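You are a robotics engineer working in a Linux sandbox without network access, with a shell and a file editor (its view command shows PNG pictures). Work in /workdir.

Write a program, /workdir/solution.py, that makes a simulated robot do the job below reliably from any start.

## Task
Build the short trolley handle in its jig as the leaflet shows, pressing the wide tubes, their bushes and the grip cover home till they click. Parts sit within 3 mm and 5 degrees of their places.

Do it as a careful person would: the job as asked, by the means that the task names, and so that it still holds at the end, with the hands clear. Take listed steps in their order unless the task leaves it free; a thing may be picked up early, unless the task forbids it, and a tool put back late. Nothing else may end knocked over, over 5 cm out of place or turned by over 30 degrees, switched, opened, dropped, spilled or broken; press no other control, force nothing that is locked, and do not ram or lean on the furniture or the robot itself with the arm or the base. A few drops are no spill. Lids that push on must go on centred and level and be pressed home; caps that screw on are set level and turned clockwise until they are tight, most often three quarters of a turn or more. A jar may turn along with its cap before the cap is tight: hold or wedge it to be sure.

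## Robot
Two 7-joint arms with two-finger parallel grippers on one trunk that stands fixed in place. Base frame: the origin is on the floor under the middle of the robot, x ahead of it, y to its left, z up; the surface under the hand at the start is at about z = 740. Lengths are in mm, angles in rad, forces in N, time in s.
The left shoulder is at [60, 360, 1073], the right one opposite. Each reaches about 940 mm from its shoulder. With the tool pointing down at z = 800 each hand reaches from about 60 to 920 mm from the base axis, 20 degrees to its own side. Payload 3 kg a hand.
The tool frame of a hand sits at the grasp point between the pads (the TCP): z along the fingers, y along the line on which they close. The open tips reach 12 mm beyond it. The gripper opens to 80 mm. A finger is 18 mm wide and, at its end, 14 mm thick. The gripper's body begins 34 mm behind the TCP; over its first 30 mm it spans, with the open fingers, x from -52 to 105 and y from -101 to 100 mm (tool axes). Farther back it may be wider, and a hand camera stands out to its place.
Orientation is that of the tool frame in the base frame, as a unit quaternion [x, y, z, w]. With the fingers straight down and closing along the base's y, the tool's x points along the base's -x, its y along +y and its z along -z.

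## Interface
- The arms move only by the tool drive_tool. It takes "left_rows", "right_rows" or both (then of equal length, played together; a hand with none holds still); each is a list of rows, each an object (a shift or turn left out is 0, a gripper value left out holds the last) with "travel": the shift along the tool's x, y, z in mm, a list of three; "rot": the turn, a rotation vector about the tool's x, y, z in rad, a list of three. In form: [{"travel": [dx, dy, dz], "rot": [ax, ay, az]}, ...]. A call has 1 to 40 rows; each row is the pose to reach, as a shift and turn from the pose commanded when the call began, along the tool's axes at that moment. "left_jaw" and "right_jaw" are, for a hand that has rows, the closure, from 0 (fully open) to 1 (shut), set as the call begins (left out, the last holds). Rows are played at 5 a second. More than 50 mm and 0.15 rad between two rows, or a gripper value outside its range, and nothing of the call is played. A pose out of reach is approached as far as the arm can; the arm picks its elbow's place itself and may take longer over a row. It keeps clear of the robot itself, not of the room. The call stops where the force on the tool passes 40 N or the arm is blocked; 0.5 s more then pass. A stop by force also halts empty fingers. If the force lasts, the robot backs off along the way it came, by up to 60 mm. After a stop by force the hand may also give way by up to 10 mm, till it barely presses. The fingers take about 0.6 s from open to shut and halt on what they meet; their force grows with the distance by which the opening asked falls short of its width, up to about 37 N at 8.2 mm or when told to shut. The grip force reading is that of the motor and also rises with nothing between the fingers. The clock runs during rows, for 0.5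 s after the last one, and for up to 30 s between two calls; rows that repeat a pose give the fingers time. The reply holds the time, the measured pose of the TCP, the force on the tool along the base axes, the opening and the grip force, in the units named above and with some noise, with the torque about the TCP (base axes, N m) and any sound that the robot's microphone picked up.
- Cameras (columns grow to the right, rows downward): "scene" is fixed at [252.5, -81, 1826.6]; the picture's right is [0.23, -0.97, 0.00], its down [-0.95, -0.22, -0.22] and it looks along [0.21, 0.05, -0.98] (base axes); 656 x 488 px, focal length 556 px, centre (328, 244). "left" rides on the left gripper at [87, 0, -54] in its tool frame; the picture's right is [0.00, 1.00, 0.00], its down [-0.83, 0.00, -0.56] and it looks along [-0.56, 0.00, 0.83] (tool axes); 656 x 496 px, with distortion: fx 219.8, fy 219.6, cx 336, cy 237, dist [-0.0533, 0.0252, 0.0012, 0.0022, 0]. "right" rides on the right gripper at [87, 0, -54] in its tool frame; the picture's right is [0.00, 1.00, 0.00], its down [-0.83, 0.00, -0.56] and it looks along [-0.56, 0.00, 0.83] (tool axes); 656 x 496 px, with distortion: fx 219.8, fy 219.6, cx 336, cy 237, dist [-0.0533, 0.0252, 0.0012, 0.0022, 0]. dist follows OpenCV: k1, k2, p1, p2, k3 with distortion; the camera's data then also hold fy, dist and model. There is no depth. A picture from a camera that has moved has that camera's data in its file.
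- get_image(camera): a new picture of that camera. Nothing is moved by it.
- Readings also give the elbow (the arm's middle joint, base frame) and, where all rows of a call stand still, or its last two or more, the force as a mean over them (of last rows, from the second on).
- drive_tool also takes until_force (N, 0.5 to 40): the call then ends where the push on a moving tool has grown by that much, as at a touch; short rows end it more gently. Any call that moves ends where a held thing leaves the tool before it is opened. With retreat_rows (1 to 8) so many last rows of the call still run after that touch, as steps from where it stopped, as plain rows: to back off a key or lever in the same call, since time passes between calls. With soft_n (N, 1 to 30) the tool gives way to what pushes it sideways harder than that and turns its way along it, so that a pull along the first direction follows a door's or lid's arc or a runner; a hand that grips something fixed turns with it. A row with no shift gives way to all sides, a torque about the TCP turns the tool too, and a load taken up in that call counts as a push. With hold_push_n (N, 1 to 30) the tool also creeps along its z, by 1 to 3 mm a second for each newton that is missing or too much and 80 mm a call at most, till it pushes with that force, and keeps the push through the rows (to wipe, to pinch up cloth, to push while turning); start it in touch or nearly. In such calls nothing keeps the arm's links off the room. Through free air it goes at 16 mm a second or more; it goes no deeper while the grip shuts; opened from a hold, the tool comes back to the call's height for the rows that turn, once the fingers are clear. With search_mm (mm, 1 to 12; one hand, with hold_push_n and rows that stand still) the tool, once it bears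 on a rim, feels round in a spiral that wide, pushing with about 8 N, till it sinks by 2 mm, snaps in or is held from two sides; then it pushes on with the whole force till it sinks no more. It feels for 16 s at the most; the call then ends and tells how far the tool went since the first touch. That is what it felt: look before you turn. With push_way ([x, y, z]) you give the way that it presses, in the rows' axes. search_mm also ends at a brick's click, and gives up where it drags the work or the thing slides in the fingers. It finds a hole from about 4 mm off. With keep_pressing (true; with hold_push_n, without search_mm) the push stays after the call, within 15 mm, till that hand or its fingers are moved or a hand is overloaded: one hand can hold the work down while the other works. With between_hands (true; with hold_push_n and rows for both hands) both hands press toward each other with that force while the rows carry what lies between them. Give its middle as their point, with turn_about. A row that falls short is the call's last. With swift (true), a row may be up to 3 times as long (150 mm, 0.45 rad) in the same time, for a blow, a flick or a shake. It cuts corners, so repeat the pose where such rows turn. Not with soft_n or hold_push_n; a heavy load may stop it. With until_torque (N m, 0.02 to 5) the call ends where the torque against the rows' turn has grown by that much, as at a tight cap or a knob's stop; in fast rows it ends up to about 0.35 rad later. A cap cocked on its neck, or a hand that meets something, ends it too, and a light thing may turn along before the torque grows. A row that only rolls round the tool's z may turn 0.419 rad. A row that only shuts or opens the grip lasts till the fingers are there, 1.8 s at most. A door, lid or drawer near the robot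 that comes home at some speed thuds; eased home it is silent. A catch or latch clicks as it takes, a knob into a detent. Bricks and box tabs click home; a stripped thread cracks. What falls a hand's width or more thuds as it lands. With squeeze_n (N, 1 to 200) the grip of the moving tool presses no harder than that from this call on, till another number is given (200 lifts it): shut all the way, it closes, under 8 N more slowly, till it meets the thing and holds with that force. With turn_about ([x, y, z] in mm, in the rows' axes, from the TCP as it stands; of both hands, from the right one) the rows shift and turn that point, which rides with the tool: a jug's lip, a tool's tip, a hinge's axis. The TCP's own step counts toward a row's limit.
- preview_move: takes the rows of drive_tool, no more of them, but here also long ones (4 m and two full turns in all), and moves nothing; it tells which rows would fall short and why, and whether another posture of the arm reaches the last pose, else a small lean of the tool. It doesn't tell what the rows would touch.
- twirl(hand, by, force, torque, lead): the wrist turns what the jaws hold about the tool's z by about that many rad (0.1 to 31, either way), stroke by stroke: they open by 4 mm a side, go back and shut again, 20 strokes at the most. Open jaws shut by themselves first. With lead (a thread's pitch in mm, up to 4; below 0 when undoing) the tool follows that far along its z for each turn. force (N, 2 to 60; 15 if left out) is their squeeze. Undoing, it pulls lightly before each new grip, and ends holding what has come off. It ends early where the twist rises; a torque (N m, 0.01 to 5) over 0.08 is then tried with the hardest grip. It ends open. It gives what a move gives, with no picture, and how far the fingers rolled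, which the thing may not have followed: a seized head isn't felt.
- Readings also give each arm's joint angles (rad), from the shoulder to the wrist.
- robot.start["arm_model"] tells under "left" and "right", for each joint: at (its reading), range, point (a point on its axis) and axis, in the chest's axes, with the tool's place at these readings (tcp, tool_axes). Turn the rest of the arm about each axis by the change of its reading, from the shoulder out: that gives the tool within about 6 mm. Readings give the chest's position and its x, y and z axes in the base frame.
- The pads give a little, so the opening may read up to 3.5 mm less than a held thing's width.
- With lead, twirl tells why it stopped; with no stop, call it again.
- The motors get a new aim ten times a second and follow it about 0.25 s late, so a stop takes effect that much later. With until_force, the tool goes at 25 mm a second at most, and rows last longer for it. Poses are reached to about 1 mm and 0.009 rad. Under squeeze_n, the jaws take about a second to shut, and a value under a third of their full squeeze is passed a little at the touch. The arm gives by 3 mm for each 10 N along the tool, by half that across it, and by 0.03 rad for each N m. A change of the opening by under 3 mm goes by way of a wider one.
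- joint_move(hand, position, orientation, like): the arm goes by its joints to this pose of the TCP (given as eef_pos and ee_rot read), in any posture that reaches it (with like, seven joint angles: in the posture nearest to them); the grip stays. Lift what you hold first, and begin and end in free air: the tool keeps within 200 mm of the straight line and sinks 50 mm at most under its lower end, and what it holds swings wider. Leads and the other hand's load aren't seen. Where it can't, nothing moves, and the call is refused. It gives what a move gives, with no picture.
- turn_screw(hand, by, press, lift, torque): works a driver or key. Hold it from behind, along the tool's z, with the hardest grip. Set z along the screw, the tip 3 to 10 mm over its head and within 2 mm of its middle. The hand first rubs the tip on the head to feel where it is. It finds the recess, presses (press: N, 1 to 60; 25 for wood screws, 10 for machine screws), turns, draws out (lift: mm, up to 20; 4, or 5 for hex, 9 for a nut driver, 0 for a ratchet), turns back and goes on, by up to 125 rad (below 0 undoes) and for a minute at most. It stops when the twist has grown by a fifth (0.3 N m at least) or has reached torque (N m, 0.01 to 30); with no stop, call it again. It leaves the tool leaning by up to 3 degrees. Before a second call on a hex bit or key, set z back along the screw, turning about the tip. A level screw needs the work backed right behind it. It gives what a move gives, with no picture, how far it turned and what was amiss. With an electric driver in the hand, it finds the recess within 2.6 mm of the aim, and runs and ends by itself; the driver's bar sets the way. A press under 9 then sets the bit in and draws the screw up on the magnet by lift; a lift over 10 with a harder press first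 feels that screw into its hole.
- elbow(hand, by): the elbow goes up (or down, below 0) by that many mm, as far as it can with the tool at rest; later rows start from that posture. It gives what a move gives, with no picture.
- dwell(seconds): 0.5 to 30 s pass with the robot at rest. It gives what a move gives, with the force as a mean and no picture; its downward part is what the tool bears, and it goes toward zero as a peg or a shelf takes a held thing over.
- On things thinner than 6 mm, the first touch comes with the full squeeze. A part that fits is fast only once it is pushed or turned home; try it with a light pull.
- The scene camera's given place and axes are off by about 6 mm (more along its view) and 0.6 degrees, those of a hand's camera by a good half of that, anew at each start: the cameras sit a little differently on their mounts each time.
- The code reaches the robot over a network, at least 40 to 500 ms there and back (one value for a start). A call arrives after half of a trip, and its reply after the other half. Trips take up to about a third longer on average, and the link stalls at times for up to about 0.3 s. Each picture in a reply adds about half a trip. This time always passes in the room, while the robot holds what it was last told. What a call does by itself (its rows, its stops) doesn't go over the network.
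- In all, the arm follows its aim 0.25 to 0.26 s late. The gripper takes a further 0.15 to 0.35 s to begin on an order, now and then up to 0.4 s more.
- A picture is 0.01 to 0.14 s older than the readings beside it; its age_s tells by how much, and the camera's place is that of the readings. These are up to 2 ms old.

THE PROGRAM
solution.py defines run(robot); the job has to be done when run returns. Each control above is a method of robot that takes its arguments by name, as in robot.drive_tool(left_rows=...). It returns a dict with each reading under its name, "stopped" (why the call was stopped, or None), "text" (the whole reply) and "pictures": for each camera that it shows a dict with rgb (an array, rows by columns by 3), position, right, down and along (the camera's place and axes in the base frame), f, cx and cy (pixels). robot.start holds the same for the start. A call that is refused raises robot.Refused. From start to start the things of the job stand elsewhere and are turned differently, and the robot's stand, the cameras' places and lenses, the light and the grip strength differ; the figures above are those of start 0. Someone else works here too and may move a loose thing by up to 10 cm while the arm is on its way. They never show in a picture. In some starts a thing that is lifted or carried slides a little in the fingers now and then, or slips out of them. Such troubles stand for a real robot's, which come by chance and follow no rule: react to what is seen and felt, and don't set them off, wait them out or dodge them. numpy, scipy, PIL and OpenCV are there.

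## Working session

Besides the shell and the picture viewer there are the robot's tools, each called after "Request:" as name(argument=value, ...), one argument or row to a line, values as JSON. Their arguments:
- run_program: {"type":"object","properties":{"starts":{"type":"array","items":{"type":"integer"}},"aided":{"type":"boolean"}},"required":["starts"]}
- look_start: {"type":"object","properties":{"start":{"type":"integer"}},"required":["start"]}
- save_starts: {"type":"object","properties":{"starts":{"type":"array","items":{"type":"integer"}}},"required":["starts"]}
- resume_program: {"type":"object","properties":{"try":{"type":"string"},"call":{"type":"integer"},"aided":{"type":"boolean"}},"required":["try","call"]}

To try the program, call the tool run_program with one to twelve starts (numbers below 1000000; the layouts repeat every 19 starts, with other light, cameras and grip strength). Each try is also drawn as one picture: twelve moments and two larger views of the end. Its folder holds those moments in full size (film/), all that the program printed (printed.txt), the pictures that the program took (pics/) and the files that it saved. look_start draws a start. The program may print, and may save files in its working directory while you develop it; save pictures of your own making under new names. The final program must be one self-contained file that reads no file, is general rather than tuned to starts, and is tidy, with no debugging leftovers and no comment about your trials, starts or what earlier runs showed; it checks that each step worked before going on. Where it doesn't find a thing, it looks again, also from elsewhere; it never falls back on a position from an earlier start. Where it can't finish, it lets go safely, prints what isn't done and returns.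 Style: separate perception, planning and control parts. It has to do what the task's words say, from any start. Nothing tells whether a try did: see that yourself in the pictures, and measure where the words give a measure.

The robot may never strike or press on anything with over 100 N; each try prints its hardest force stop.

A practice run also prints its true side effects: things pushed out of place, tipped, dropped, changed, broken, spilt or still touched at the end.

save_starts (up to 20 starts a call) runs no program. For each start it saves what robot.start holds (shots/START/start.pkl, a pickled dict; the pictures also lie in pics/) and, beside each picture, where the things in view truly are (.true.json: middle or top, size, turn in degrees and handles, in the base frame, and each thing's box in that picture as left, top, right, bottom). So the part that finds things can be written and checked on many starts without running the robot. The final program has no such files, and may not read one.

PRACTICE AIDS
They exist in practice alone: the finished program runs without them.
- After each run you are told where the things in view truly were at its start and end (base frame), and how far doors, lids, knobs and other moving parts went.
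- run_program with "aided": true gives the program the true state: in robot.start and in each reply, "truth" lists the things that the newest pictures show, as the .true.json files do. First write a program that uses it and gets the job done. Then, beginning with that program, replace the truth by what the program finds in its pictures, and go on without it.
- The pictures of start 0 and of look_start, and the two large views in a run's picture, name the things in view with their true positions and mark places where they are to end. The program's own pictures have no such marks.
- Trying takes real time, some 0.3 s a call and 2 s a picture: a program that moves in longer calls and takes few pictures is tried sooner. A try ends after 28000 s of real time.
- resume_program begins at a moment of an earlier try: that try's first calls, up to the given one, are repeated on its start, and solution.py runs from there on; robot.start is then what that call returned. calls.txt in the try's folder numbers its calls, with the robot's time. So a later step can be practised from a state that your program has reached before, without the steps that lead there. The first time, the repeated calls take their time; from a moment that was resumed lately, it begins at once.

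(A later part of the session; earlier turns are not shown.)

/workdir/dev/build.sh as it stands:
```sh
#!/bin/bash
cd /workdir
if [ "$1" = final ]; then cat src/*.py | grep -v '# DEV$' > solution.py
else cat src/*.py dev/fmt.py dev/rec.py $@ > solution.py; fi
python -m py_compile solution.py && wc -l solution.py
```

```bash
cd /workdir; cat src/40_arm.py src/60_control.py; cat dev/rec.py dev/ed.py
```

```text
# ======================================================================
# Planning: the arms
# ======================================================================

DOWN = pose(np.diag([-1.0, 1, -1]))
USUAL_RANGE = [-9, -9, -9, 0.48, -2.2, 0.05, -9], [9, 9, 9, 9, 2.2, 9, 9]      # elbow and wrist never straight


def aimed(position, yaw, pitch=0.0):
    """A tool pose with the fingers down, or swung by `pitch` toward the heading `yaw`."""
    return shift(*position) @ turn(Z * yaw) @ turn(-Y * pitch) @ DOWN


def lean_of(tool):
    """The rotation vector that swings the fingers from straight down to where they point."""
    axis = np.cross(-Z, tool[..., :3, 2])
    return axis * (np.arctan2(length(axis), -tool[..., 2, 2]) / (length(axis) + 1e-12))[..., None]


class Arm:
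    """The joints of one arm."""

    def __init__(self, start, side):
        model = start["arm_model"][side]
        chest = pose(np.transpose(start["chest axes"]), start["chest position"])
        axes = np.array(model["axis"]) @ chest[:3, :3].T
        self.axes, self.pivots = axes / length(axes)[:, None], carry(chest, model["point"])
        self.rest, self.limits = np.array(model["at"]), np.clip(np.transpose(model["range"]), *USUAL_RANGE)
        self.rest_tool = chest @ pose(np.transpose(model["tool_axes"]), model["tcp"])
        self.shoulder = self.pivots[0]
        self.outward = np.sign(self.shoulder[1])
        rest_yaw = np.arctan2(-self.rest_tool[1, 0], -self.rest_tool[0, 0])
        self.easy_yaw = wrap(rest_yaw - self.bearing(self.rest_tool)
                             + self.axes[6, 2] * (self.limits[:, 6].mean() - self.rest[6]))

    def bearing(self, tool):
        return np.arctan2(tool[..., 1, 3] - self.shoulder[1], tool[..., 0, 3] - self.shoulder[0])

    def wrist_turn(self, tool):
        """About how far the last joint is from the middle of its range."""
        heading = Rotation.from_rotvec(-lean_of(tool)).apply(-tool[..., :3, 0])
        return wrap(np.arctan2(heading[..., 1], heading[..., 0]) - self.bearing(tool) - self.easy_yaw)

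    def within_reach(self, tools):
        """A quick test that lets through all poses that can be reached, and a few more."""
        return length(tools[:, :3, 3] - 207 * tools[:, :3, 2] - self.shoulder) < 815

    def links(self, postures):
        """How each link is displaced from the posture of the arm's model, for many postures."""
        moves = np.tile(np.eye(4), (len(postures), 7, 1, 1))
        turns = Rotation.from_rotvec(((postures - self.rest)[..., None] * self.axes).reshape(-1, 3))
        moves[..., :3, :3] = turns.as_matrix().reshape(-1, 7, 3, 3)
        moves[..., :3, 3] = self.pivots - np.einsum("njab,jb->nja", moves[..., :3, :3], self.pivots)
        for k in range(1, 7):
            moves[:, k] = moves[:, k - 1] @ moves[:, k]
        return moves

    def postures(self, tools):
        """Joint angles, with the elbow up, for many tool poses, and which of these are in reach."""
        tools = np.asarray(tools)
        q = np.tile(self.rest, (len(tools), 1))
        q[:, 0] += self.axes[0, 2] * (self.bearing(tools) - self.bearing(self.rest_tool))
        q[:, 6] = self.limits[:, 6].mean() + self.axes[6, 2] * self.wrist_turn(tools)
        low, high = self.limits[0] + JOINT_MARGIN, self.limits[1] - JOINT_MARGIN
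        for _ in range(24):
            q = np.clip(q, low, high)
            links = self.links(q)
            reached = links[:, 6] @ self.rest_tool
            axes = np.einsum("njab,jb->nja", links[..., :3, :3], self.axes)
            pivots = np.einsum("njab,jb->nja", links[..., :3, :3], self.pivots) + links[..., :3, 3]
            miss = np.c_[(tools - reached)[:, :3, 3] / 300,
                         Rotation.from_matrix(tools[:, :3, :3] @ reached[:, :3, :3].swapaxes(1, 2)).as_rotvec()]
            slopes = np.concatenate([np.cross(axes, reached[:, None, :3, 3] - pivots) / 300, axes], 2)
            for _ in range(2):
                normal = slopes.swapaxes(1, 2) @ slopes + 2e-4 * np.eye(6)
                step = (slopes @ np.linalg.solve(normal, miss[..., None]))[..., 0]
                slopes = slopes * ~((q <= low) & (step < 0) | (q >= high) & (step > 0))[..., None]
            if np.abs(step).max() < 1e-3:
                break
            q = q + step * np.minimum(1, 0.35 / (np.abs(step).max(1, keepdims=True) + 1e-9))
        return q, length(miss) < 0.004

    def underside(self, postures):
        """Points on the lower side of the wrist and the forearm, for many postures."""
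        links = self.links(postures)
        elbow, wrist, flange = (carry(links[:, k], self.pivots[k:k + 1]) for k in (3, 5, 6))
        across = 60 * (links[:, None, 5, :3, :3] @ self.axes[5])
        balls = [flange, wrist, wrist + across, wrist - across, *(wrist + (elbow - wrist) * s for s in (0.2, 0.4, 0.6))]
        ways = np.array([-Z, X - Z, -X - Z, Y - Z, -Y - Z])
        return np.hstack([ball + WRIST_RADIUS * ways / length(ways)[:, None] for ball in balls])

    def between(self, start, goal, shares):
        """Tool poses from start to goal: turning the way that the wrist allows, and upright between unlike leans."""
        ends = [np.r_[T[:3, 3], lean_of(T), self.wrist_turn(T) + self.bearing(T) + self.easy_yaw]
                for T in (start, goal)]
        if angle_between(start, goal) < 0.3:
            ends[1][6] = ends[0][6] + wrap(ends[1][6] - ends[0][6])
        stages = ends[0] + np.outer(shares, ends[1] - ends[0])
        stages[:, 3:6] *= 1 - min(length((ends[1] - ends[0])[3:6]), 1) ** 2 * np.sin(np.pi * shares)[:, None]
        return np.array([twist(s) @ turn(Z * s[6]) @ DOWN for s in stages])

    def line(self, start, goal, stride):
        """Rows for a straight move, `stride` mm apart at the most."""
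        coarse = self.between(start, goal, np.linspace(0, 1, 9))
        swing = 8 * max(angle_between(a, b) for a, b in zip(coarse, coarse[1:]))
        count = int(max(length(goal[:3, 3] - start[:3, 3]) / stride, swing / ROW_TURN)) + 1
        return self.between(start, goal, np.arange(1, count + 1) / count)


# ======================================================================
# Control: one hand
# ======================================================================

class Trouble(Exception):
    """A step did not go as planned."""


class OutOfReach(Trouble):
    """The arm could not get to a pose."""


class Hand:
    """Drives one arm in the base frame and keeps its readings."""

    def __init__(self, robot, side):
        self.robot, self.side, self.arm = robot, side, Arm(robot.start, side)
        self.other = None
        self.load, self.grasp, self.width = None, None, 0.0     # the held shape, the tool's pose in its frame
        self.rough = False                                      # whether the grasp is known only roughly
        self.overhang = 0                                       # the way in which its weight turns it about y
        self.drops = []                                         # places at which a load has left the fingers
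        self.failures = []                                      # tool poses that led to trouble
        self.clicks = 0
        self.read(robot.start)
        self.aim = self.tool                                    # the pose last commanded, as far as known
        self.mount = inverse(self.tool) @ camera_pose(robot.start["pictures"][side])
        self.given_mount = self.mount  # DEV
        self.home = aimed((680, 600 * self.arm.outward, 1130), 0)

    def read(self, reply):
        own = {key[len(self.side) + 1:]: value for key, value in reply.items() if key.startswith(self.side)}
        self.tool = pose(Rotation.from_quat(own["ee_rot"]).as_matrix(), own["eef_pos"])
        self.force = np.array(own.get("mean force", own["ft_force"]))
        self.opening, self.joints = own["grip_width"], np.array(own["joint angles"])
        if self.load and self.opening < 0.4 * self.width:
            self.drops.append(self.held()[0].centre)
            self.load = None

    def held(self):
        """The part in the fingers, if any, as a list."""
        return [Thing(self.load, self.tool @ inverse(self.grasp), False)] if self.load else []

    def drive(self, poses, opening=None, **guards):
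        """Plays the poses as one call. True if a touch ended it."""
        steps = [untwist(inverse(self.aim) @ T) for T in poses]
        options = {f"{self.side}_rows": [{"travel": s[:3].tolist(), "rot": s[3:].tolist()} for s in steps], **guards}
        if opening is not None:
            options[f"{self.side}_jaw"] = float(np.clip(1 - opening / FULL_OPENING, 0, 1))
        reply = self.robot.drive_tool(**options)
        stop, lost = self.take_reply(reply)
        short = any("out of reach" in key for key in reply) and length(self.tool[:3, 3] - poses[-1][:3, 3]) > 4
        self.aim = poses[-1]
        if stop or short or "soft_n" in options:
            same = angle_between(self.aim, self.tool) < 0.7 * DEG
            self.aim = pose((self.aim if same else self.tool)[:3, :3], self.tool[:3, 3])
        elif length(self.force) < 3.5:
            self.trust_reading(min(AIM_FILTER + length(steps[-1][:3]) / 300, 0.85))
        trace(self, poses, options, reply)  # DEV
        if lost:
            raise Trouble("the part slipped out of the fingers")
        if "left the tool" in stop:
            nearest = np.argmin([length(untwist(inverse(self.aim) @ T) * np.repeat([1, 100], 3)) for T in poses])
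            return self.follow([*self.arm.line(self.aim, poses[nearest], 20), *poses[nearest:]], **guards)
        if stop and not ("until_force" in guards and "force" in stop):
            raise Trouble(stop)
        if short and not stop:
            raise OutOfReach("a pose was out of reach")
        return bool(stop)

    def take_reply(self, reply):
        """Takes both hands' readings. Gives why the call was stopped, and whether a part was lost in it."""
        loads = self.load, self.other.load
        self.read(reply)
        self.other.read(reply)
        self.clicks += any(sound in str(reply.get("heard")) for sound in ("snap", "click"))
        return reply["stopped"] or "", loads != (self.load, self.other.load)

    def swing(self, goal):
        """Goes by the joints, through free air, to the goal in the arm's usual posture."""
        try:
            reply = self.robot.joint_move(hand=self.side, position=goal[:3, 3].tolist(),
                                          orientation=Rotation.from_matrix(goal[:3, :3]).as_quat().tolist(),
                                          like=self.arm.postures([goal])[0][0].tolist())
        except self.robot.Refused as refusal:
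            raise OutOfReach(str(refusal)) from None
        stop, lost = self.take_reply(reply)
        self.aim = self.tool if stop else goal
        trace(self, [goal], {'swing': 1}, reply)  # DEV
        if stop or lost:
            raise Trouble(stop or "the part slipped out of the fingers")

    @property
    def twisted(self):
        """Whether the arm has strayed far from its usual posture."""
        return np.abs(self.joints - self.arm.postures([self.tool])[0][0]).max() > 0.9

    def trust_reading(self, share):
        self.aim = self.aim @ twist(np.repeat([share, AIM_FILTER / 2], 3) * untwist(inverse(self.aim) @ self.tool))

    def follow(self, poses, **options):
        """Plays any number of poses. True if a touch ended the move."""
        poses = list(poses)
        while poses:
            count = next((k for k, T in enumerate(poses[:40]) if angle_between(self.aim, T) > 2.2), 40)
            if self.drive(poses[:count], **options):
                return True
            poses = poses[count:]
        return False

    def move(self, goal, stride=40.0, **options):
        return self.follow([*self.arm.line(self.aim, goal, stride), goal], **options)

    def travel(self, corners, **options):
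        """Goes along straight lines through the corners, and comes to rest at each."""
        stride = 30 if self.load else 42
        self.follow([row for start, corner in zip([self.aim, *corners], corners)
                     for row in (*self.arm.line(start, corner, stride), corner)], **options)

    def settle(self, goal, tolerance):
        """Corrects the pose till it is so near the goal, along each of the tool's axes."""
        for _ in range(4):
            if np.all(np.abs((inverse(goal) @ self.tool)[:3, 3]) < tolerance):
                break
            self.drive([goal, goal])

    def grip(self, part, plan):
        """Shuts the fingers, which stand at about the plan's grasp. True if they hold something of its width."""
        miss = untwist(inverse(part.pose @ plan.grasp) @ self.tool) * [1, 0, 1, 0, 1, 0]
        self.drive([self.aim], opening=0)
        if self.opening > 3 if plan.rough else abs(self.opening - plan.width + 0.8) < 2.2:
            self.load, self.grasp, self.width = part.shape, plan.grasp @ twist(miss), self.opening + 0.5
            self.rough = plan.rough
            lever = np.cross(carry(part.pose, part.shape.balance) - self.tool[:3, 3], -Z) @ self.tool[:3, 1]
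            self.overhang = np.sign(lever) * (abs(lever) > 15)
        return self.load is not None

    def release(self, opening):
        self.load = None
        self.drive([self.aim], opening=opening)

    def look(self):
        return View(self.robot.get_image(camera=self.side)["pictures"][self.side], self)


# ---- development recorder ----
import pickle as _pickle, time as _time, traceback as _tb, builtins as _bi
_LOG = []; REC = None
def log(*a): _LOG.append(f"{len(REC.log) - 1 if REC else 0:4d} " + ' '.join(map(fmt, a)))
def print(*a):
    log('PRINT', *a)
    if sum('PRINT' in l for l in _LOG) < 0 or str(a[0]).startswith(('Giving', 'The handle')): _bi.print(len(REC.log) - 1, str(a[0])[:70])
def trace(hand, poses, options, reply):
    o = {k: (round(v, 2) if isinstance(v, float) else v) for k, v in options.items() if 'rows' not in k}
    ex = {k[:24]: v for k, v in reply.items() if 'reach' in k or k == 'heard'}
    log('   .', f"{reply['clock']:.0f}s", hand.side[0], len(poses), hand.tool, 'e', (hand.tool - poses[-1])[:3, 3].round(1), 'F', hand.force.round(1), 'w', hand.opening, o or '', (reply['stopped'] or '')[:70].replace('the force on the tool changed by as mu', 'TOUCH'), ex or '')
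class _Rec:
    def __init__(s, robot):
        s.r = robot; s.start = robot.start; s.Refused = robot.Refused; s.log = []; s.t = 0
        s.log.append(('start', {}, s.strip(robot.start)))
    def strip(s, r):
        r = dict(r)
        for c, p in (r.get('pictures') or {}).items(): cv2.imwrite(f'v_{len(s.log):04d}_{c}.png', np.asarray(p['rgb'], np.uint8)[..., ::-1])
        if r.get('pictures'): r['pictures'] = {c: {k: v for k, v in p.items() if k != 'rgb'} for c, p in r['pictures'].items()}
        return r
    def __getattr__(s, name):
        def call(**kw):
            t = _time.time()
            if len(s.log) > CALL_LIMIT: raise RuntimeError('too many calls')
            try: r = getattr(s.r, name)(**kw)
            except s.Refused as e:
                s.log.append((name, kw, str(e))); raise
            s.t += _time.time() - t; s.log.append((name, kw, s.strip(r)))
            if name == 'get_image': log('   . look', kw['camera'])
            return r
        return call
CALL_LIMIT = 900
_run = run
def run(robot):
    global REC
    REC = r = _Rec(robot); t = _time.time()
    try: _run(r)
    except Exception: log(_tb.format_exc()); _bi.print(_tb.format_exc()[-200:])
    finally:
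        open('log.txt', 'w').write('\n'.join(_LOG) + '\n')
        _pickle.dump(r.log, open('rec.pkl', 'wb')); _bi.print(f'{len(r.log)} calls, real {_time.time()-t:.0f} s, robot {r.t:.0f} s, cpu {_time.process_time():.0f} s, {__import__("resource").getrusage(0).ru_maxrss // 1024} MB')
def sub(f,a,b):
    s=open(f).read(); assert s.count(a)==1,(f,a,s.count(a)); open(f,'w').write(s.replace(a,b))
def cut(f,a,b,new):
    """replace from marker a up to (not including) marker b; b=None: to the end"""
    s=open(f).read(); assert s.count(a)==1,(f,a,s.count(a)); i=s.index(a); j=len(s) if b is None else s.index(b,i+1); open(f,'w').write(s[:i]+new+s[j:])
HD,G,PT,V,F,A,P,C,T=['/workdir/src/'+n+'.py' for n in '00_head 10_geometry 20_parts 30_view 35_find 40_arm 50_plan 60_control 70_task'.split()]
```

```bash
cd /workdir; cat src/30_view.py; dev/build.sh; cat dev/sum.py
```

```text
# ======================================================================
# Perception: pictures, and how well a shape fits them
# ======================================================================

# Ranges of lightness, redness and blueness, as logarithms of the ratio to the table's.
COLOURS = {
    "table": [(-0.70, 0.22), (-0.035, 0.032), (-0.028, 0.028)],
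    "green": [(-1.20, -0.15), (-0.30, -0.04), (-0.13, -0.01)],
    "metal": [(-1.30, 0.40), (-0.10, 0.17), (0.00, 0.10)],
    "black": [(-3.00, -0.60), (-0.09, 0.28), (-0.04, 0.19)],
    "gloss": [(-3.00, 0.20), (0.07, 0.28), (0.05, 0.20)],
    "grey": [(-0.75, 0.14), (0.08, 0.19), (0.05, 0.12)],
    "white": [(-0.55, 0.70), (0.10, 0.23), (-0.012, 0.058)],
    "beige": [(-0.60, 0.60), (0.12, 0.26), (-0.14, -0.018)],
    "steel": [(-0.42, 0.60), (0.04, 0.22), (-0.09, 0.11)],
    "coil": [(-0.70, 0.35), (0.04, 0.19), (0.008, 0.095)],
    "brass": [(-0.90, 0.50), (0.12, 0.55), (-1.00, -0.13)],
    "red": [(-1.30, 0.10), (0.52, 1.60), (-0.09, 0.09)]}
COLOUR_BLUR = np.array([0.15, 0.025, 0.02], np.float32)


def camera_pose(picture):
    axes = np.transpose([picture["right"], picture["down"], picture["along"]])
    return pose(Rotation.from_matrix(axes).as_matrix(), picture["position"])


def tones(rgb):
    """Lightness, redness and blueness of each pixel against the table, the commonest greenish colour."""
    red, green, blue = cv2.split(np.log(cv2.GaussianBlur(rgb.astype(np.float32), (0, 0), 0.6) + 12))
    tone = np.dstack([(red + green + blue) / 3, red - green, blue - green])
    some = tone[::4, ::4].reshape(-1, 3)
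    some = some[(some[:, 1] + some[:, 2] < -0.12) & (some[:, 0] > 4.3)]
    if len(some):
        votes = cKDTree(some * [0.15, 1, 1]).query_ball_point(some[::40] * [0.15, 1, 1], 0.015, return_length=True)
        mode = some[::40][votes.argmax()]
        tone -= np.median(some[length((some - mode) * [0.15, 1, 1]) < 0.035], 0)
    tone[..., 1] -= 0.07 * np.clip(tone[..., 0], -0.5, 0.3)
    return tone


class View:
    """A picture of a hand's camera, freed of the lens's distortion, and the hand's state at that time."""

    def __init__(self, picture, hand):
        self.hand, self.tool, self.opening = hand, hand.tool, hand.opening
        self.focal = np.array([picture["f"], picture.get("fy", picture["f"])])
        self.middle = np.array([picture["cx"], picture["cy"]]) + PIXEL_ORIGIN
        self.lens = np.vstack([np.c_[np.diag(self.focal), self.middle], Z])
        self.size = picture["rgb"].shape[1], LAST_FREE_ROW
        maps = cv2.initUndistortRectifyMap(self.lens, np.array(picture.get("dist", np.zeros(5)), float),
                                           None, self.lens, self.size, cv2.CV_32FC1)
        self.rgb = cv2.remap(np.asarray(picture["rgb"], np.uint8), *maps, cv2.INTER_CUBIC,
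                             borderMode=cv2.BORDER_REPLICATE)
        whole = cv2.remap(np.ones(picture["rgb"].shape[:2], np.uint8), *maps, cv2.INTER_NEAREST)
        self.field = ndimage.binary_erosion(whole, iterations=5)
        tone = cv2.split(tones(self.rgb) / COLOUR_BLUR)
        self.shares = {}
        for colour, ranges in COLOURS.items():
            limits = (ranges / COLOUR_BLUR[:, None]).tolist()
            depth = np.min([np.minimum(t - low, high - t) for t, (low, high) in zip(tone, limits)], 0)
            self.shares[colour] = (255 * np.clip(depth + 0.5, 0, 1)).astype(np.uint8)
        self.shares["gloss"] = np.maximum(self.shares["gloss"], self.shares["black"])

    @property
    def camera(self):
        return self.tool @ self.hand.mount

    def evidence(self, *colours):
        """For each pixel: 1 if it has one of the colours, -1 if it shows the table, else 0."""
        table = self.shares["table"] / np.float32(255)
        return np.max([self.shares[c] for c in colours], 0) / np.float32(255) * (1 - table) - table

    def pixels(self, points):
        """Pixels of points given in the camera's frame; far outside for those behind it."""
        return np.clip(points[:, :2] / np.maximum(points[:, 2:], 1e-3), -30, 30) * self.focal + self.middle

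    def rays(self, pixels):
        return np.c_[(pixels - self.middle) / self.focal, np.ones(len(pixels))]

    def inside(self, pixels):
        return self.field[tuple(np.clip(pixels, 0, np.array(self.size) - 1).astype(int).T[::-1])]

    def screens(self, things):
        """The fingers and the things, as (shape, pose in the camera's frame)."""
        into = inverse(self.camera)
        return [(fingers(round(self.opening)), into @ self.tool), *((t.shape, into @ t.pose) for t in things)]

    def cover(self, bodies, colours=COLOURS):
        """The pixels in and next to the outlines of the bodies' blocks of these colours."""
        mask = np.zeros(self.size[::-1], np.uint8)
        for shape, T in bodies:
            for block in shape.blocks:
                points = carry(T, block.corners)
                if points[:, 2].min() < 20:
                    points = carry(T, block.skin(20))
                    points = points[points[:, 2] > 10]
                if len(points) and (block.colour or shape.colour) in colours:
                    cv2.fillConvexPoly(mask, cv2.convexHull(np.rint(self.pixels(points)).astype(np.int32)), 1)
        return cv2.dilate(mask, np.ones((5, 5), np.uint8)) > 0


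def sample(image, pixels):
    grid = pixels.astype(np.float32).reshape(-1, pixels.shape[-2], 2) if pixels.size else np.zeros((1, 1, 2), "f")
    values = cv2.remap(image, grid, None, cv2.INTER_LINEAR, borderMode=cv2.BORDER_REPLICATE)
    return np.resize(values, pixels.shape[:-1] + image.shape[2:]).astype(np.float32)


def unhidden(points, bodies):
    """Which points (camera frame) none of the bodies (shape, pose in the camera's frame) hides."""
    free = np.ones(len(points), bool)
    for shape, T in bodies:
        centre = carry(T, shape.centre)
        along = np.clip(points @ centre / np.sum(points ** 2, 1), 0, 1)
        near = np.flatnonzero(free & (length(points * along[:, None] - centre) < shape.radius + 1))
        if len(near):
            depth, _ = shape.cast(inverse(T)[:3, 3], points[near] @ T[:3, :3], -0.2)
            free[near] = depth > 1
    return free


class Edges:
    """The edges of a shape that a view shows, and where its picture has them."""

    def __init__(self, view, shape, T, screens):
        self.view, self.shape = view, shape
        eye = inverse(T)[:3, 3]
        points, steps, curves = shape.edges(eye)
        keep = np.flatnonzero(view.inside(view.pixels(carry(T, points))))
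        keep = keep[unhidden(carry(T, points[keep]), [(shape, T), *screens])]
        self.points, curves = points[keep], curves[keep]
        self.pixels = pixels = view.pixels(carry(T, self.points))
        along = view.pixels(carry(T, self.points + steps[keep])) - pixels
        spacing = length(along) + 1e-9
        self.along = along / spacing[:, None]
        self.across = self.along[:, ::-1] * [1, -1]
        self.share = np.minimum(spacing / 3, 1)
        before, beyond = (np.isfinite(shape.cast(eye, view.rays(pixels + side * self.across) @ T[:3, :3])[0])
                          for side in (-0.8, 0.8))
        self.outward = before * 1.0 - beyond
        self.room = np.full(len(keep), 20.0)
        if len(keep):
            a, b = cKDTree(pixels).query_pairs(5, output_type="ndarray").T
            twins = (curves[a] != curves[b]) & (np.abs(np.sum(self.along[a] * self.along[b], 1)) > 0.9)
            a, b = a[twins], b[twins]
            gap = np.abs(np.sum((pixels[a] - pixels[b]) * self.across[a], 1))
            np.minimum.at(self.room, np.r_[a, b], np.r_[gap, gap])

    @cached_property
    def evidence(self):
        return self.view.evidence(*self.shape.colours)

    def seek(self, T, reach):
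        """Looks across each edge, `reach` pixels to either side, for the step in colour.

        From afar, and for a coil, only the outline counts, where the shape's own colour ends.
        """
        outline = reach > FINE_REACH or self.shape.colour == "coil"
        pixels = self.view.pixels(carry(T, self.points))
        offsets = np.arange(-np.ceil(reach) - 1.5, np.ceil(reach) + 1.6, 0.5)
        line = pixels[:, None] + offsets[:, None] * self.across[:, None]
        image = self.evidence if outline else self.view.rgb
        profile = sum(sample(image, line + s * self.along[:, None]) for s in (-1.2, 0, 1.2)) / 3
        profile = ndimage.gaussian_filter1d(profile, 2.0 if outline else 1.3, axis=1, order=1, mode="nearest")
        slope = np.maximum(-50 * profile * self.outward[:, None], 0) if outline else 2 * length(profile) / 3 ** 0.5
        slope, offsets = slope[:, 2:-2], offsets[2:-2]
        peak = (slope[:, 1:-1] >= slope[:, :-2]) & (slope[:, 1:-1] > slope[:, 2:])
        merit = peak * np.sqrt(slope[:, 1:-1]) * np.exp(-(offsets[1:-1] / reach) ** 2)
        k, rows = merit.argmax(1) + 1, np.arange(len(pixels))
        before, top, after = slope[rows, k - 1], slope[rows, k], slope[rows, k + 1]
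        offset = offsets[k] + np.clip(0.25 * (after - before) / (2 * top - before - after + 1e-9), -0.3, 0.3)
        self.found = pixels + offset[:, None] * self.across
        self.strength = np.clip((top - 1.5) / 8, 0, 1) * (merit.max(1) > 0)
        self.weight = self.share * self.strength * (0.5 if outline else np.clip((self.room / 4) ** 2, 0.1, 1))

    def misses(self, T):
        return np.sum((self.view.pixels(carry(T, self.points)) - self.found) * self.across, 1)


def fit_edges(sights, spread, reaches=(9, 5, 2.5, 1.5)):
    """Fits parameters so that the shapes' edges lie on those of the pictures.

    A sight is (view, shape, place, screens), where place(x) is the shape's pose in the camera's
    frame. `spread` tells how far each parameter may be from 0.
    """
    scale = np.diag(np.array(spread, float))[:, np.flatnonzero(spread)]
    x, unit = np.zeros(scale.shape[1]), np.eye(scale.shape[1])
    for reach in reaches:
        seen = [(Edges(view, shape, place(scale @ x), screens), place) for view, shape, place, screens in sights]
        seen = [(edges, place) for edges, place in seen if len(edges.points)]
        for _ in range(2 if seen else 0):
            for edges, place in seen:
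                edges.seek(place(scale @ x), reach)
            miss, *nudged = (np.concatenate([edges.misses(place(scale @ (x + d))) for edges, place in seen])
                             for d in (0, *unit * 1e-4))
            slopes = (np.array(nudged) - miss).T / 1e-4
            weight, step = np.concatenate([edges.weight for edges, _ in seen]), np.zeros(len(x))
            for _ in range(4):
                w = weight / (1 + ((miss + slopes @ step) / (0.4 * reach)) ** 2) ** 2
                step = -np.linalg.solve(slopes.T @ (slopes * w[:, None]) + unit, slopes.T @ (w * miss) + x)
            x = x + step
    return scale @ x


@dataclass(eq=False)
class Thing:
    """A shape at a pose in the base frame."""

    shape: Shape
    pose: np.ndarray
    level: bool = True      # it rests on the table in one of its shape's rests
    merit: float = 0.0      # how well the pictures showed it there, up to 1

    @property
    def centre(self):
        return carry(self.pose, self.shape.centre)

    @property
    def uprightness(self):
        return max((self.pose @ S)[2, 2] for S in self.shape.symmetries)

    @property
    def upright(self):
        return self.uprightness > 0.99

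    def skin(self, step):
        return carry(self.pose, self.shape.skin(step))

    def overlaps(self, other):
        points = carry(inverse(other.pose) @ self.pose, np.vstack(list(self.shape.matter.values())))
        return np.mean(other.shape.holds(points) >= 0) > 0.15 or length(self.centre - other.centre) < min(
            *self.shape.size, *other.shape.size) * 0.8


def matter_seen(thing, view, screens):
    """The evidence for the thing's colour at those points of it that the view shows."""
    found = []
    for colour, points in thing.shape.matter.items():
        points = carry(inverse(view.camera) @ thing.pose, points)
        points = points[view.inside(view.pixels(points))]
        points = points[unhidden(points, screens)]
        found += list(sample(view.evidence(colour), view.pixels(points))) if len(points) else []
    return np.array(found)


def matches(thing, views, others):
    """How well the views show the thing: its colour within its outline and not beyond, and its edges."""
    colour, spill, lines = np.zeros((3, 2))
    for view in views:
        T, screens = inverse(view.camera) @ thing.pose, view.screens(others)
        found = matter_seen(thing, view, screens)
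        colour += found.sum(), len(found)
        edges = Edges(view, thing.shape, T, screens)
        if len(edges.points):
            edges.seek(T, 2)
            lines += edges.share @ (np.minimum(3 * edges.strength, 1) * np.exp(-edges.misses(T) ** 2)), edges.share.sum()
            beyond = edges.pixels + 3 * edges.across * edges.outward[:, None]
            share = edges.share * np.abs(edges.outward) * unhidden(2000 * view.rays(beyond), [(thing.shape, T), *screens])
            spill += share @ np.maximum(sample(view.evidence(thing.shape.colour), beyond), 0), share.sum()
    colour, spill, lines = (total / (count + 5) for total, count in (colour, spill, lines))
    DEBUG['like'] = np.array([colour, spill, lines])  # DEV
    return colour - spill, lines


def likeness(thing, views, others):
    return np.mean(matches(thing, views, others))


def refit(thing, views, others, spread=None, frame=np.eye(4), **options):
    """The thing as the views place it. `spread` is its freedom along and about the axes of `frame`."""
    if spread is None:
        spread = [6, 6, 0, 0, 0, 0.2] if thing.level else [6, 6, 6, 0.2, 0.2, 0.2]
    pivot = pose(frame[:3, :3], thing.centre)
    rest = inverse(pivot) @ thing.pose
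    x = fit_edges([(view, thing.shape, lambda x, into=inverse(view.camera) @ pivot: into @ twist(x) @ rest,
                    view.screens(others)) for view in views], spread, **options)
    fitted = Thing(thing.shape, pivot @ twist(x) @ rest, thing.level)
    fitted.merit = likeness(fitted, views, others)
    fitted.note = DEBUG['like']  # DEV
    return fitted


def best_views(thing, views, others, count):
    """The views that show most of the thing, and largest."""
    worth = [len(matter_seen(thing, view, view.screens(others))) / length(view.camera[:3, 3] - thing.centre) ** 2
             for view in views]
    return [views[k] for k in np.argsort(worth)[::-1][:count] if worth[k] > 0]
2270 solution.py
"""one line per attempt"""
import sys,re
for d in sys.argv[1:]:
    print('==',d); cur=''
    for l in open(f'{d}/log.txt'):
        k,_,t=l.strip().partition(' ')
        if t.startswith('PLAN'):
            if cur: print(cur)
            m=re.match(r'PLAN (\w)\w+ <(\w+ \w+).*? cost (\S+).*?pitch (\S+).*-> (\w+).*?pitch (\S+)',t); cur=f"{k} {m[1]} {m[2]} c{m[3]} p{float(m[4]):.0f}/{float(m[6]):.0f}"+('' if m[5]=='seat' else ' '+m[5].upper())
        elif t.startswith('probe'): cur+=' h%.1f'%float(re.search(r'height (\S+)',t)[1])
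        elif t.startswith('pressed'): cur+=' P%.1f/%s'%(float(t.split()[1]),t.split()[3])
        elif t.startswith('confirm'): cur+=' C'+re.sub(r'0\.(\d)',r'.\1',re.sub(' +',' ',t[8:]))[:60]
        elif t.startswith('PRINT'): cur+=f' !{k} '+t[6:].split(': ',1)[-1][:44]
        elif t.startswith('lose'): cur+=' lose:'+t[6:].split(' [')[0]
        elif t.startswith('found') and cur: cur+=' found:'+t[7:].split(' [')[0]+re.search(r' m \S+',t)[0]
        elif 'SLID' in t: cur+=' '+re.sub(' +',' ',t[t.index('SLID'):])
    print(cur)
```

Request:
run_program(
  starts=[4,6,11,17,23,25],
  aided=true,
)

```text
start 4: the program ran to its end; ended at 1366 s after 662 calls; force stops 0; side effects: none; picture: runs/022_start4/film.png
truly, at the start (base frame, mm): foot bracket middle [461.0, 416.0, 757.0], turned -97.0 degrees; top bezel middle [543.0, 446.0, 746.0], turned -97.0 degrees; grip shell middle [621.0, 451.0, 762.0], turned -85.0 degrees; button bar middle [476.0, 129.0, 750.0], turned -80.0 degrees; narrow tube middle [640.0, -87.0, 808.0], turned -99.0 degrees; push rod middle [630.0, -146.0, 800.0], turned -99.0 degrees; return spring middle [855.0, -73.0, 751.0], turned 35.0 degrees; narrow tube middle [699.0, -96.0, 808.0], turned -99.0 degrees; push rod middle [689.0, -156.0, 800.0], turned -99.0 degrees; return spring middle [412.0, 230.0, 751.0], turned 169.0 degrees; grip cover middle [722.0, 440.0, 749.0], turned -107.0 degrees; wide tube middle [697.0, -254.0, 750.0], turned 19.0 degrees; guide bush middle [748.0, 90.0, 751.0], turned 97.0 degrees; wide tube middle [744.0, 306.0, 780.0], turned 133.0 degrees; guide bush middle [515.0, -260.0, 751.0], turned -95.0 degrees; tube stand middle [670.0, -88.0, 755.0], turned -99.0 degrees
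truly, at the end (base frame, mm): foot bracket middle [585.0, 200.0, 767.0], turned 90.0 degrees; top bezel middle [585.0, 200.0, 854.0], turned -90.0 degrees; grip shell middle [586.0, 201.0, 896.0], turned -90.0 degrees; button bar middle [586.0, 201.0, 922.0], turned -90.0 degrees; narrow tube middle [585.0, 130.0, 826.0], turned -90.0 degrees; narrow tube middle [585.0, 270.0, 826.0], turned -90.0 degrees; grip cover middle [586.0, 201.0, 914.0], turned -90.0 degrees; wide tube middle [585.0, 270.0, 806.0], turned 90.0 degrees; guide bush middle [585.0, 270.0, 849.0], turned -90.0 degrees; wide tube middle [585.0, 130.0, 806.0], turned -90.0 degrees; guide bush middle [585.0, 130.0, 849.0], turned -89.0 degrees
662 The handle is built.
663 calls, real 1844 s, robot 1599 s, cpu 181 s, 613 MB

start 6: the program ran to its end; ended at 2015 s after 900 calls; force stops 0; side effects: none; picture: runs/022_start6/film.png
truly, at the start (base frame, mm): foot bracket middle [514.0, 313.0, 757.0], turned 100.0 degrees; top bezel middle [619.0, 428.0, 746.0], turned -92.0 degrees; grip shell middle [781.0, 242.0, 762.0], turned 89.0 degrees; button bar middle [517.0, -177.0, 750.0], turned -72.0 degrees; narrow tube middle [679.0, -111.0, 808.0], turned -96.0 degrees; push rod middle [673.0, -171.0, 800.0], turned -96.0 degrees; return spring middle [497.0, 97.0, 751.0], turned -175.0 degrees; narrow tube middle [739.0, -118.0, 808.0], turned -96.0 degrees; push rod middle [733.0, -177.0, 800.0], turned -96.0 degrees; return spring middle [846.0, 5.0, 751.0], turned 19.0 degrees; grip cover middle [709.0, 335.0, 749.0], turned 100.0 degrees; wide tube middle [822.0, -65.0, 780.0], turned -14.0 degrees; guide bush middle [609.0, -292.0, 751.0], turned 126.0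 degrees; wide tube middle [833.0, 165.0, 780.0], turned 176.0 degrees; guide bush middle [749.0, 82.0, 751.0], turned -49.0 degrees; spring stand middle [595.0, -202.0, 748.0], turned -90.0 degrees
truly, at the end (base frame, mm): foot bracket middle [635.0, 149.0, 767.0], turned 90.0 degrees; top bezel middle [636.0, 149.0, 854.0], turned -90.0 degrees; grip shell middle [636.0, 149.0, 896.0], turned 90.0 degrees; button bar middle [517.0, -177.0, 750.0], turned -72.0 degrees; narrow tube middle [636.0, 79.0, 826.0], turned -90.0 degrees; return spring middle [635.0, 119.0, 901.0], turned 135.0 degrees; narrow tube middle [636.0, 219.0, 826.0], turned -90.0 degrees; push rod middle [733.0, -177.0, 800.0], turned -96.0 degrees; return spring middle [636.0, 179.0, 901.0], turned 178.0 degrees; grip cover middle [709.0, 335.0, 749.0], turned 100.0 degrees; wide tube middle [635.0, 219.0, 806.0], turned 90.0 degrees; guide bush middle [635.0, 219.0, 849.0], turned 90.0 degrees; wide tube middle [635.0, 79.0, 806.0], turned 90.0 degrees; guide bush middle [635.0, 79.0, 849.0], turned -90.0 degrees; spring stand middle [595.0, -202.0, 748.0], turned -90.0 degrees; tube stand middle [710.0, -110.0, 755.0], turned -96.0 degrees
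solution.py", line 2253, in call
    if len(s.log) > CALL_LIMIT: raise RuntimeError('too many calls')
                                ^^^^^^^^^^^^^^^^^^^^^^^^^^^^^^^^^^^^
RuntimeError: too many calls

901 calls, real 2597 s, robot 2175 s, cpu 372 s, 641 MB

start 11: the program ran to its end; ended at 1335 s after 608 calls; force stops 0; side effects: none; picture: runs/022_start11/film.png
truly, at the start (base frame, mm): foot bracket middle [495.0, 427.0, 757.0], turned -91.0 degrees; top bezel middle [580.0, 436.0, 746.0], turned -83.0 degrees; grip shell middle [692.0, 502.0, 762.0], turned -77.0 degrees; button bar middle [517.0, 112.0, 750.0], turned 71.0 degrees; narrow tube middle [705.0, -84.0, 808.0], turned -97.0 degrees; push rod middle [698.0, -144.0, 800.0], turned -97.0 degrees; return spring middle [604.0, -232.0, 751.0], turned -43.0 degrees; narrow tube middle [765.0, -92.0, 808.0], turned -97.0 degrees; push rod middle [757.0, -151.0, 800.0], turned -97.0 degrees; return spring middle [704.0, 116.0, 751.0], turned 24.0 degrees; grip cover middle [760.0, 295.0, 749.0], turned -126.0 degrees; wide tube middle [838.0, -107.0, 780.0], turned -177.0 degrees; guide bush middle [726.0, -277.0, 751.0], turned 57.0 degrees; wide tube middle [885.0, -40.0, 780.0], turned -164.0 degrees; guide bush middle [754.0, 157.0, 751.0], turned 126.0 degrees; spring stand middle [595.0, -152.0, 748.0], turned -90.0 degrees
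truly, at the end (base frame, mm): foot bracket middle [635.0, 200.0, 767.0], turned -90.0 degrees; top bezel middle [636.0, 200.0, 854.0], turned -90.0 degrees; grip shell middle [636.0, 199.0, 896.0], turned -90.0 degrees; button bar middle [636.0, 199.0, 922.0], turned 90.0 degrees; narrow tube middle [636.0, 270.0, 826.0], turned -90.0 degrees; narrow tube middle [635.0, 129.0, 826.0], turned -90.0 degrees; grip cover middle [636.0, 199.0, 914.0], turned 90.0 degrees; wide tube middle [636.0, 270.0, 806.0], turned -90.0 degrees; guide bush middle [636.0, 270.0, 849.0], turned -90.0 degrees; wide tube middle [635.0, 129.0, 806.0], turned -90.0 degrees; guide bush middle [635.0, 130.0, 849.0], turned -90.0 degrees
608 The handle is built.
609 calls, real 1990 s, robot 1724 s, cpu 203 s, 528 MB

start 17: the program ran to its end; ended at 1041 s after 361 calls; force stops 0; side effects: none; picture: runs/022_start17/film.png
truly, at the start (base frame, mm): foot bracket middle [466.0, 335.0, 757.0], turned -79.0 degrees; top bezel middle [542.0, 325.0, 746.0], turned -92.0 degrees; grip shell middle [622.0, 364.0, 762.0], turned -85.0 degrees; button bar middle [508.0, -175.0, 750.0], turned -48.0 degrees; narrow tube middle [639.0, -228.0, 808.0], turned -90.0 degrees; push rod middle [638.0, -288.0, 800.0], turned -90.0 degrees; return spring middle [584.0, -283.0, 751.0], turned -55.0 degrees; narrow tube middle [699.0, -228.0, 808.0], turned -90.0 degrees; push rod middle [698.0, -288.0, 800.0], turned -90.0 degrees; return spring middle [445.0, -349.0, 751.0], turned -120.0 degrees; grip cover middle [702.0, 211.0, 749.0], turned 90.0 degrees; wide tube middle [771.0, 94.0, 780.0], turned -81.0 degrees; guide bush middle [684.0, 48.0, 751.0], turned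 -175.0 degrees; wide tube middle [482.0, 179.0, 780.0], turned 60.0 degrees; guide bush middle [717.0, -24.0, 751.0], turned -58.0 degrees; spring stand middle [545.0, -302.0, 748.0], turned -90.0 degrees
truly, at the end (base frame, mm): foot bracket middle [585.0, 49.0, 767.0], turned -90.0 degrees; top bezel middle [542.0, 325.0, 746.0], turned -92.0 degrees; grip shell middle [622.0, 364.0, 762.0], turned -85.0 degrees; button bar middle [508.0, -175.0, 750.0], turned -48.0 degrees; narrow tube middle [639.0, -228.0, 808.0], turned -90.0 degrees; push rod middle [638.0, -288.0, 800.0], turned -90.0 degrees; return spring middle [584.0, -283.0, 751.0], turned -55.0 degrees; narrow tube middle [699.0, -228.0, 808.0], turned -90.0 degrees; push rod middle [698.0, -288.0, 800.0], turned -90.0 degrees; return spring middle [445.0, -349.0, 751.0], turned -120.0 degrees; grip cover middle [702.0, 211.0, 749.0], turned 90.0 degrees; wide tube middle [771.0, 94.0, 780.0], turned -81.0 degrees; guide bush middle [684.0, 48.0, 751.0], turned -175.0 degrees; wide tube middle [585.0, -21.0, 806.0], turned 90.0 degrees; guide bush middle [717.0, -24.0, 751.0], turned -58.0 degrees
360 Giving up: the wide tube could not be fitted
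362 calls, real 1405 s, robot 972 s, cpu 335 s, 543 MB

start 23: the program ran to its end; ended at 957 s after 451 calls; force stops 0; side effects: none; picture: runs/022_start23/film.png
truly, at the start (base frame, mm): foot bracket middle [461.0, 416.0, 757.0], turned -97.0 degrees; top bezel middle [543.0, 446.0, 746.0], turned -97.0 degrees; grip shell middle [621.0, 451.0, 762.0], turned -85.0 degrees; button bar middle [476.0, 129.0, 750.0], turned -80.0 degrees; narrow tube middle [640.0, -87.0, 808.0], turned -99.0 degrees; push rod middle [630.0, -146.0, 800.0], turned -99.0 degrees; return spring middle [855.0, -73.0, 751.0], turned 35.0 degrees; narrow tube middle [699.0, -96.0, 808.0], turned -99.0 degrees; push rod middle [689.0, -156.0, 800.0], turned -99.0 degrees; return spring middle [412.0, 230.0, 751.0], turned 169.0 degrees; grip cover middle [722.0, 440.0, 749.0], turned -107.0 degrees; wide tube middle [697.0, -254.0, 750.0], turned 19.0 degrees; guide bush middle [748.0, 90.0, 751.0], turned 97.0 degrees; wide tube middle [744.0, 306.0, 780.0], turned 133.0 degrees; guide bush middle [515.0, -260.0, 751.0], turned -95.0 degrees; spring stand middle [545.0, -152.0, 748.0], turned -90.0 degrees
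truly, at the end (base frame, mm): foot bracket middle [585.0, 200.0, 767.0], turned 90.0 degrees; top bezel middle [543.0, 446.0, 746.0], turned -97.0 degrees; grip shell middle [621.0, 451.0, 762.0], turned -85.0 degrees; button bar middle [654.0, 664.0, 750.0], turned -30.0 degrees; narrow tube middle [586.0, 129.0, 826.0], turned -90.0 degrees; push rod middle [630.0, -146.0, 800.0], turned -99.0 degrees; return spring middle [855.0, -73.0, 751.0], turned 35.0 degrees; narrow tube middle [517.0, -24.0, 800.0], turned -90.0 degrees; push rod middle [689.0, -155.0, 800.0], turned -99.0 degrees; return spring middle [412.0, 230.0, 751.0], turned 169.0 degrees; grip cover middle [722.0, 440.0, 749.0], turned -107.0 degrees; wide tube middle [585.0, 270.0, 806.0], turned 90.0 degrees; guide bush middle [585.0, 130.0, 849.0], turned 90.0 degrees; wide tube middle [585.0, 130.0, 806.0], turned -90.0 degrees; guide bush middle [585.0, 270.0, 849.0], turned -90.0 degrees
445 Giving up: the narrow tube could not be fitted
452 calls, real 1281 s, robot 1039 s, cpu 155 s, 554 MB

start 25: the program ran to its end; ended at 1481 s after 700 calls; force stops 0; side effects: none; picture: runs/022_start25/film.png
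truly, at the start (base frame, mm): foot bracket middle [514.0, 313.0, 757.0], turned 100.0 degrees; top bezel middle [619.0, 429.0, 746.0], turned -92.0 degrees; grip shell middle [781.0, 242.0, 762.0], turned 89.0 degrees; button bar middle [517.0, -177.0, 750.0], turned -72.0 degrees; narrow tube middle [679.0, -111.0, 808.0], turned -96.0 degrees; push rod middle [673.0, -171.0, 800.0], turned -96.0 degrees; return spring middle [497.0, 97.0, 751.0], turned -175.0 degrees; narrow tube middle [739.0, -117.0, 808.0], turned -96.0 degrees; push rod middle [733.0, -177.0, 800.0], turned -96.0 degrees; return spring middle [846.0, 5.0, 751.0], turned 19.0 degrees; grip cover middle [709.0, 335.0, 749.0], turned 100.0 degrees; wide tube middle [822.0, -65.0, 780.0], turned -14.0 degrees; guide bush middle [609.0, -292.0, 751.0], turned 126.0 degrees; wide tube middle [833.0, 166.0, 780.0], turned 176.0 degrees; guide bush middle [749.0, 82.0, 751.0], turned -49.0 degrees; spring stand middle [595.0, -202.0, 748.0], turned -90.0 degrees
truly, at the end (base frame, mm): foot bracket middle [636.0, 150.0, 767.0], turned 90.0 degrees; top bezel middle [636.0, 151.0, 854.0], turned -90.0 degrees; grip shell middle [636.0, 151.0, 896.0], turned -90.0 degrees; button bar middle [636.0, 150.0, 922.0], turned -90.0 degrees; narrow tube middle [636.0, 221.0, 826.0], turned -90.0 degrees; narrow tube middle [635.0, 81.0, 826.0], turned -90.0 degrees; grip cover middle [636.0, 151.0, 914.0], turned 90.0 degrees; wide tube middle [636.0, 80.0, 806.0], turned 90.0 degrees; guide bush middle [636.0, 220.0, 849.0], turned 89.0 degrees; wide tube middle [636.0, 220.0, 806.0], turned 90.0 degrees; guide bush middle [636.0, 80.0, 849.0], turned -90.0 degrees
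700 The handle is built.
701 calls, real 2164 s, robot 1767 s, cpu 283 s, 619 MB
```

```bash
cd /workdir; python dev/sum.py runs/022_start* | grep -E '==|!|RELAY|ASIDE|ROUGH|SHOVE|h[0-9.]+ h' | cut -c1-330
```

```text
== runs/022_start11
82 l return spring c0.39 p-0/-0 ASIDE found:guide bush m 0.79 found:return spring m 0.64
176 r wide tube c5.40 p-6/86 RELAY SLID [0. 0.3 2.5]
266 r narrow tube c1.05 p0/0 h18.5 h18.4 h18.5 h18.3 h18.1 h18.1 h18.1 h18.0 h18.0 h17.9 h17.9 h18.0 h17.7 h18.0 h17.9 h17.5 h17.7 h17.3 !379 the part does not go in
379 r narrow tube c1.94 p-0/0 SLID [ 0.2 17.5 0. ] !382 the part has slid in the fingers
582 l grip cover c0.45 p-6/-6 SLID [-0.4 4.1 -0. ] !596 the part has slid in the fingers
596 l grip cover c0.03 p-6/-6 h0.3 P-1.1/1 C[ .83 .56 .45 .36 .24 .06 -.16] !608 The handle is built.
== runs/022_start17
92 l wide tube c0.60 p-6/-6 h-0.6 P-0.7/1 C[.7 .62 .55 .51 .49 .4 .28] lose:wide tube !116 the part is not to be found, or not to be go found:wide tube m 0.64 lose:wide tube !132 the part is not to be found, or not to be go found:wide tube m 0.64 lose:wide tube !148 the part is not to be found, or not to be go found:wide tube m 
== runs/022_start23
105 l button bar c0.72 p-0/-0 ASIDE found:button bar m 0.76
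164 l foot bracket c3.02 p-6/-6 !176 the part slipped out of the fingers found:foot bracket m 0.77 found:return spring m 0.55
328 l narrow tube c0.96 p-0/-0 h0.4 P0.4/0 C[ .22 .14 .11 .08 .04 .02 -.04] C[.23 .15 .11 .1 .07 .03 .02] !361 the part does not sit in its place found:narrow tube m 0.58
385 l narrow tube c1.09 p0/-0 !403 the part met something above its seat
403 l narrow tube c0.01 p-0/-0 !406 the part met something above its seat
406 l narrow tube c0.01 p-0/-0 !409 the part met something above its seat
409 l narrow tube c0.01 p-0/-0 !412 the part met something above its seat
412 l narrow tube c0.01 p-0/-0 !415 the part met something above its seat
415 l narrow tube c0.01 p-0/-0 !418 the part met something above its seat
418 l narrow tube c0.01 p-0/-0 !421 the part met something above its seat
421 l narrow tube c0.01 p-0/-0 !424 the part met something above its seat
424 l narrow tube c0.01 p-0/-0 !427 the part met something above its seat
427 l narrow tube c0.01 p-0/-0 !430 the part met something above its seat
430 l narrow tube c0.01 p-0/-0 !433 the part met something above its seat
433 l narrow tube c0.01 p-0/-0 !436 the part met something above its seat
436 l narrow tube c0.01 p-0/-0 !439 the part met something above its seat
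439 l narrow tube c0.01 p-0/-0 !442 the part met something above its seat
442 l narrow tube c0.01 p-0/-0 !445 the part met something above its seat !445 the narrow tube could not be fitted !451 narrow tube, narrow tube, top bezel, grip sh
== runs/022_start25
105 r wide tube c0.73 p13/13 !112 the part lies otherwise than it seemed
134 l wide tube c1.01 p13/13 h16.0 h15.9 h16.1 h16.5 h0.7 P-0.3/1 C[.67 .58 .57 .58 .45 .47 .37]
206 r guide bush c2.28 p6/6 SLID [ 0.2 2.5 -0. ] h7.3 h0.5 P0.5/1 C[ .62 .53 .51 .47 .26 -.06 -.12]
285 l top bezel c0.96 p-0/-0 !296 the part slipped out of the fingers found:top bezel m 0.75
335 l grip shell c18.78 p-45/45 ROUGH found:grip shell m 0.74
368 l grip shell c6.37 p-0/60 RELAY SLID [3. 0.4 0. ]
396 r grip shell c0.22 p-0/0 h10.3 h11.8 h-0.1 P-0.1/0 C[.6 .64 .53 .48 .36 .31 .1 ]
442 r return spring c23.60 p-45/25 ROUGH found:return spring m 0.54
474 r return spring c7.73 p13/51 RELAY !499 stopped (left hand): the held thing left the found:return spring m 0.63
677 l grip cover c0.60 p6/6 h0.6 P-0.7/1 C[ .7 .57 .45 .36 .21 .07 -.21] !700 The handle is built.
== runs/022_start4
79 l button bar c0.72 p-0/-0 ASIDE found:button bar m 0.80
197 l guide bush c0.48 p-0/-0 !211 the part slipped out of the fingers found:guide bush m 0.80
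227 r guide bush c0.96 p-0/-0 h6.0 h-0.2 P-0.2/1 C[ .74 .56 .53 .48 .31 -.04 -.09]
260 r guide bush c7.16 p24/64 RELAY SLID [ 0.5 -0.1 -2. ]
381 l grip shell c0.37 p-0/-0 !396 the part slipped out of the fingers found:grip shell m 0.67
412 l grip shell c7.45 p-0/8 RELAY
475 r return spring c4.84 p24/24 ASIDE found:return spring m 0.61
586 l button bar c0.29 p-0/-0 !599 the part slipped out of the fingers found:button bar m 0.78
637 l grip cover c5.87 p-0/-0 h0.6 P0.0/1 C[ .77 .54 .47 .38 .25 .05 -.16] !662 The handle is built.
== runs/022_start6
211 r guide bush c2.20 p6/6 SLID [ 0.2 1.7 -0. ] h7.9 h7.1 h7.7 h7.9 h0.7 P0.7/1 C[ .57 .54 .54 .47 .28 .07 -.06]
368 r return spring c15.65 p-45/-45 ROUGH found:return spring m 0.65
452 r push rod c2.51 p13/11 h-1.7 P-1.7/0 C[.37 .33 .31 .21 .16 .13 .11] !538 the part is not to be found, or not to be go !603 the part is not to be found, or not to be go !659 the part is not to be found, or not to be go !724 the part is not to be found, or not to be go !791 the part is not to be found, or not to be go !852 th
```

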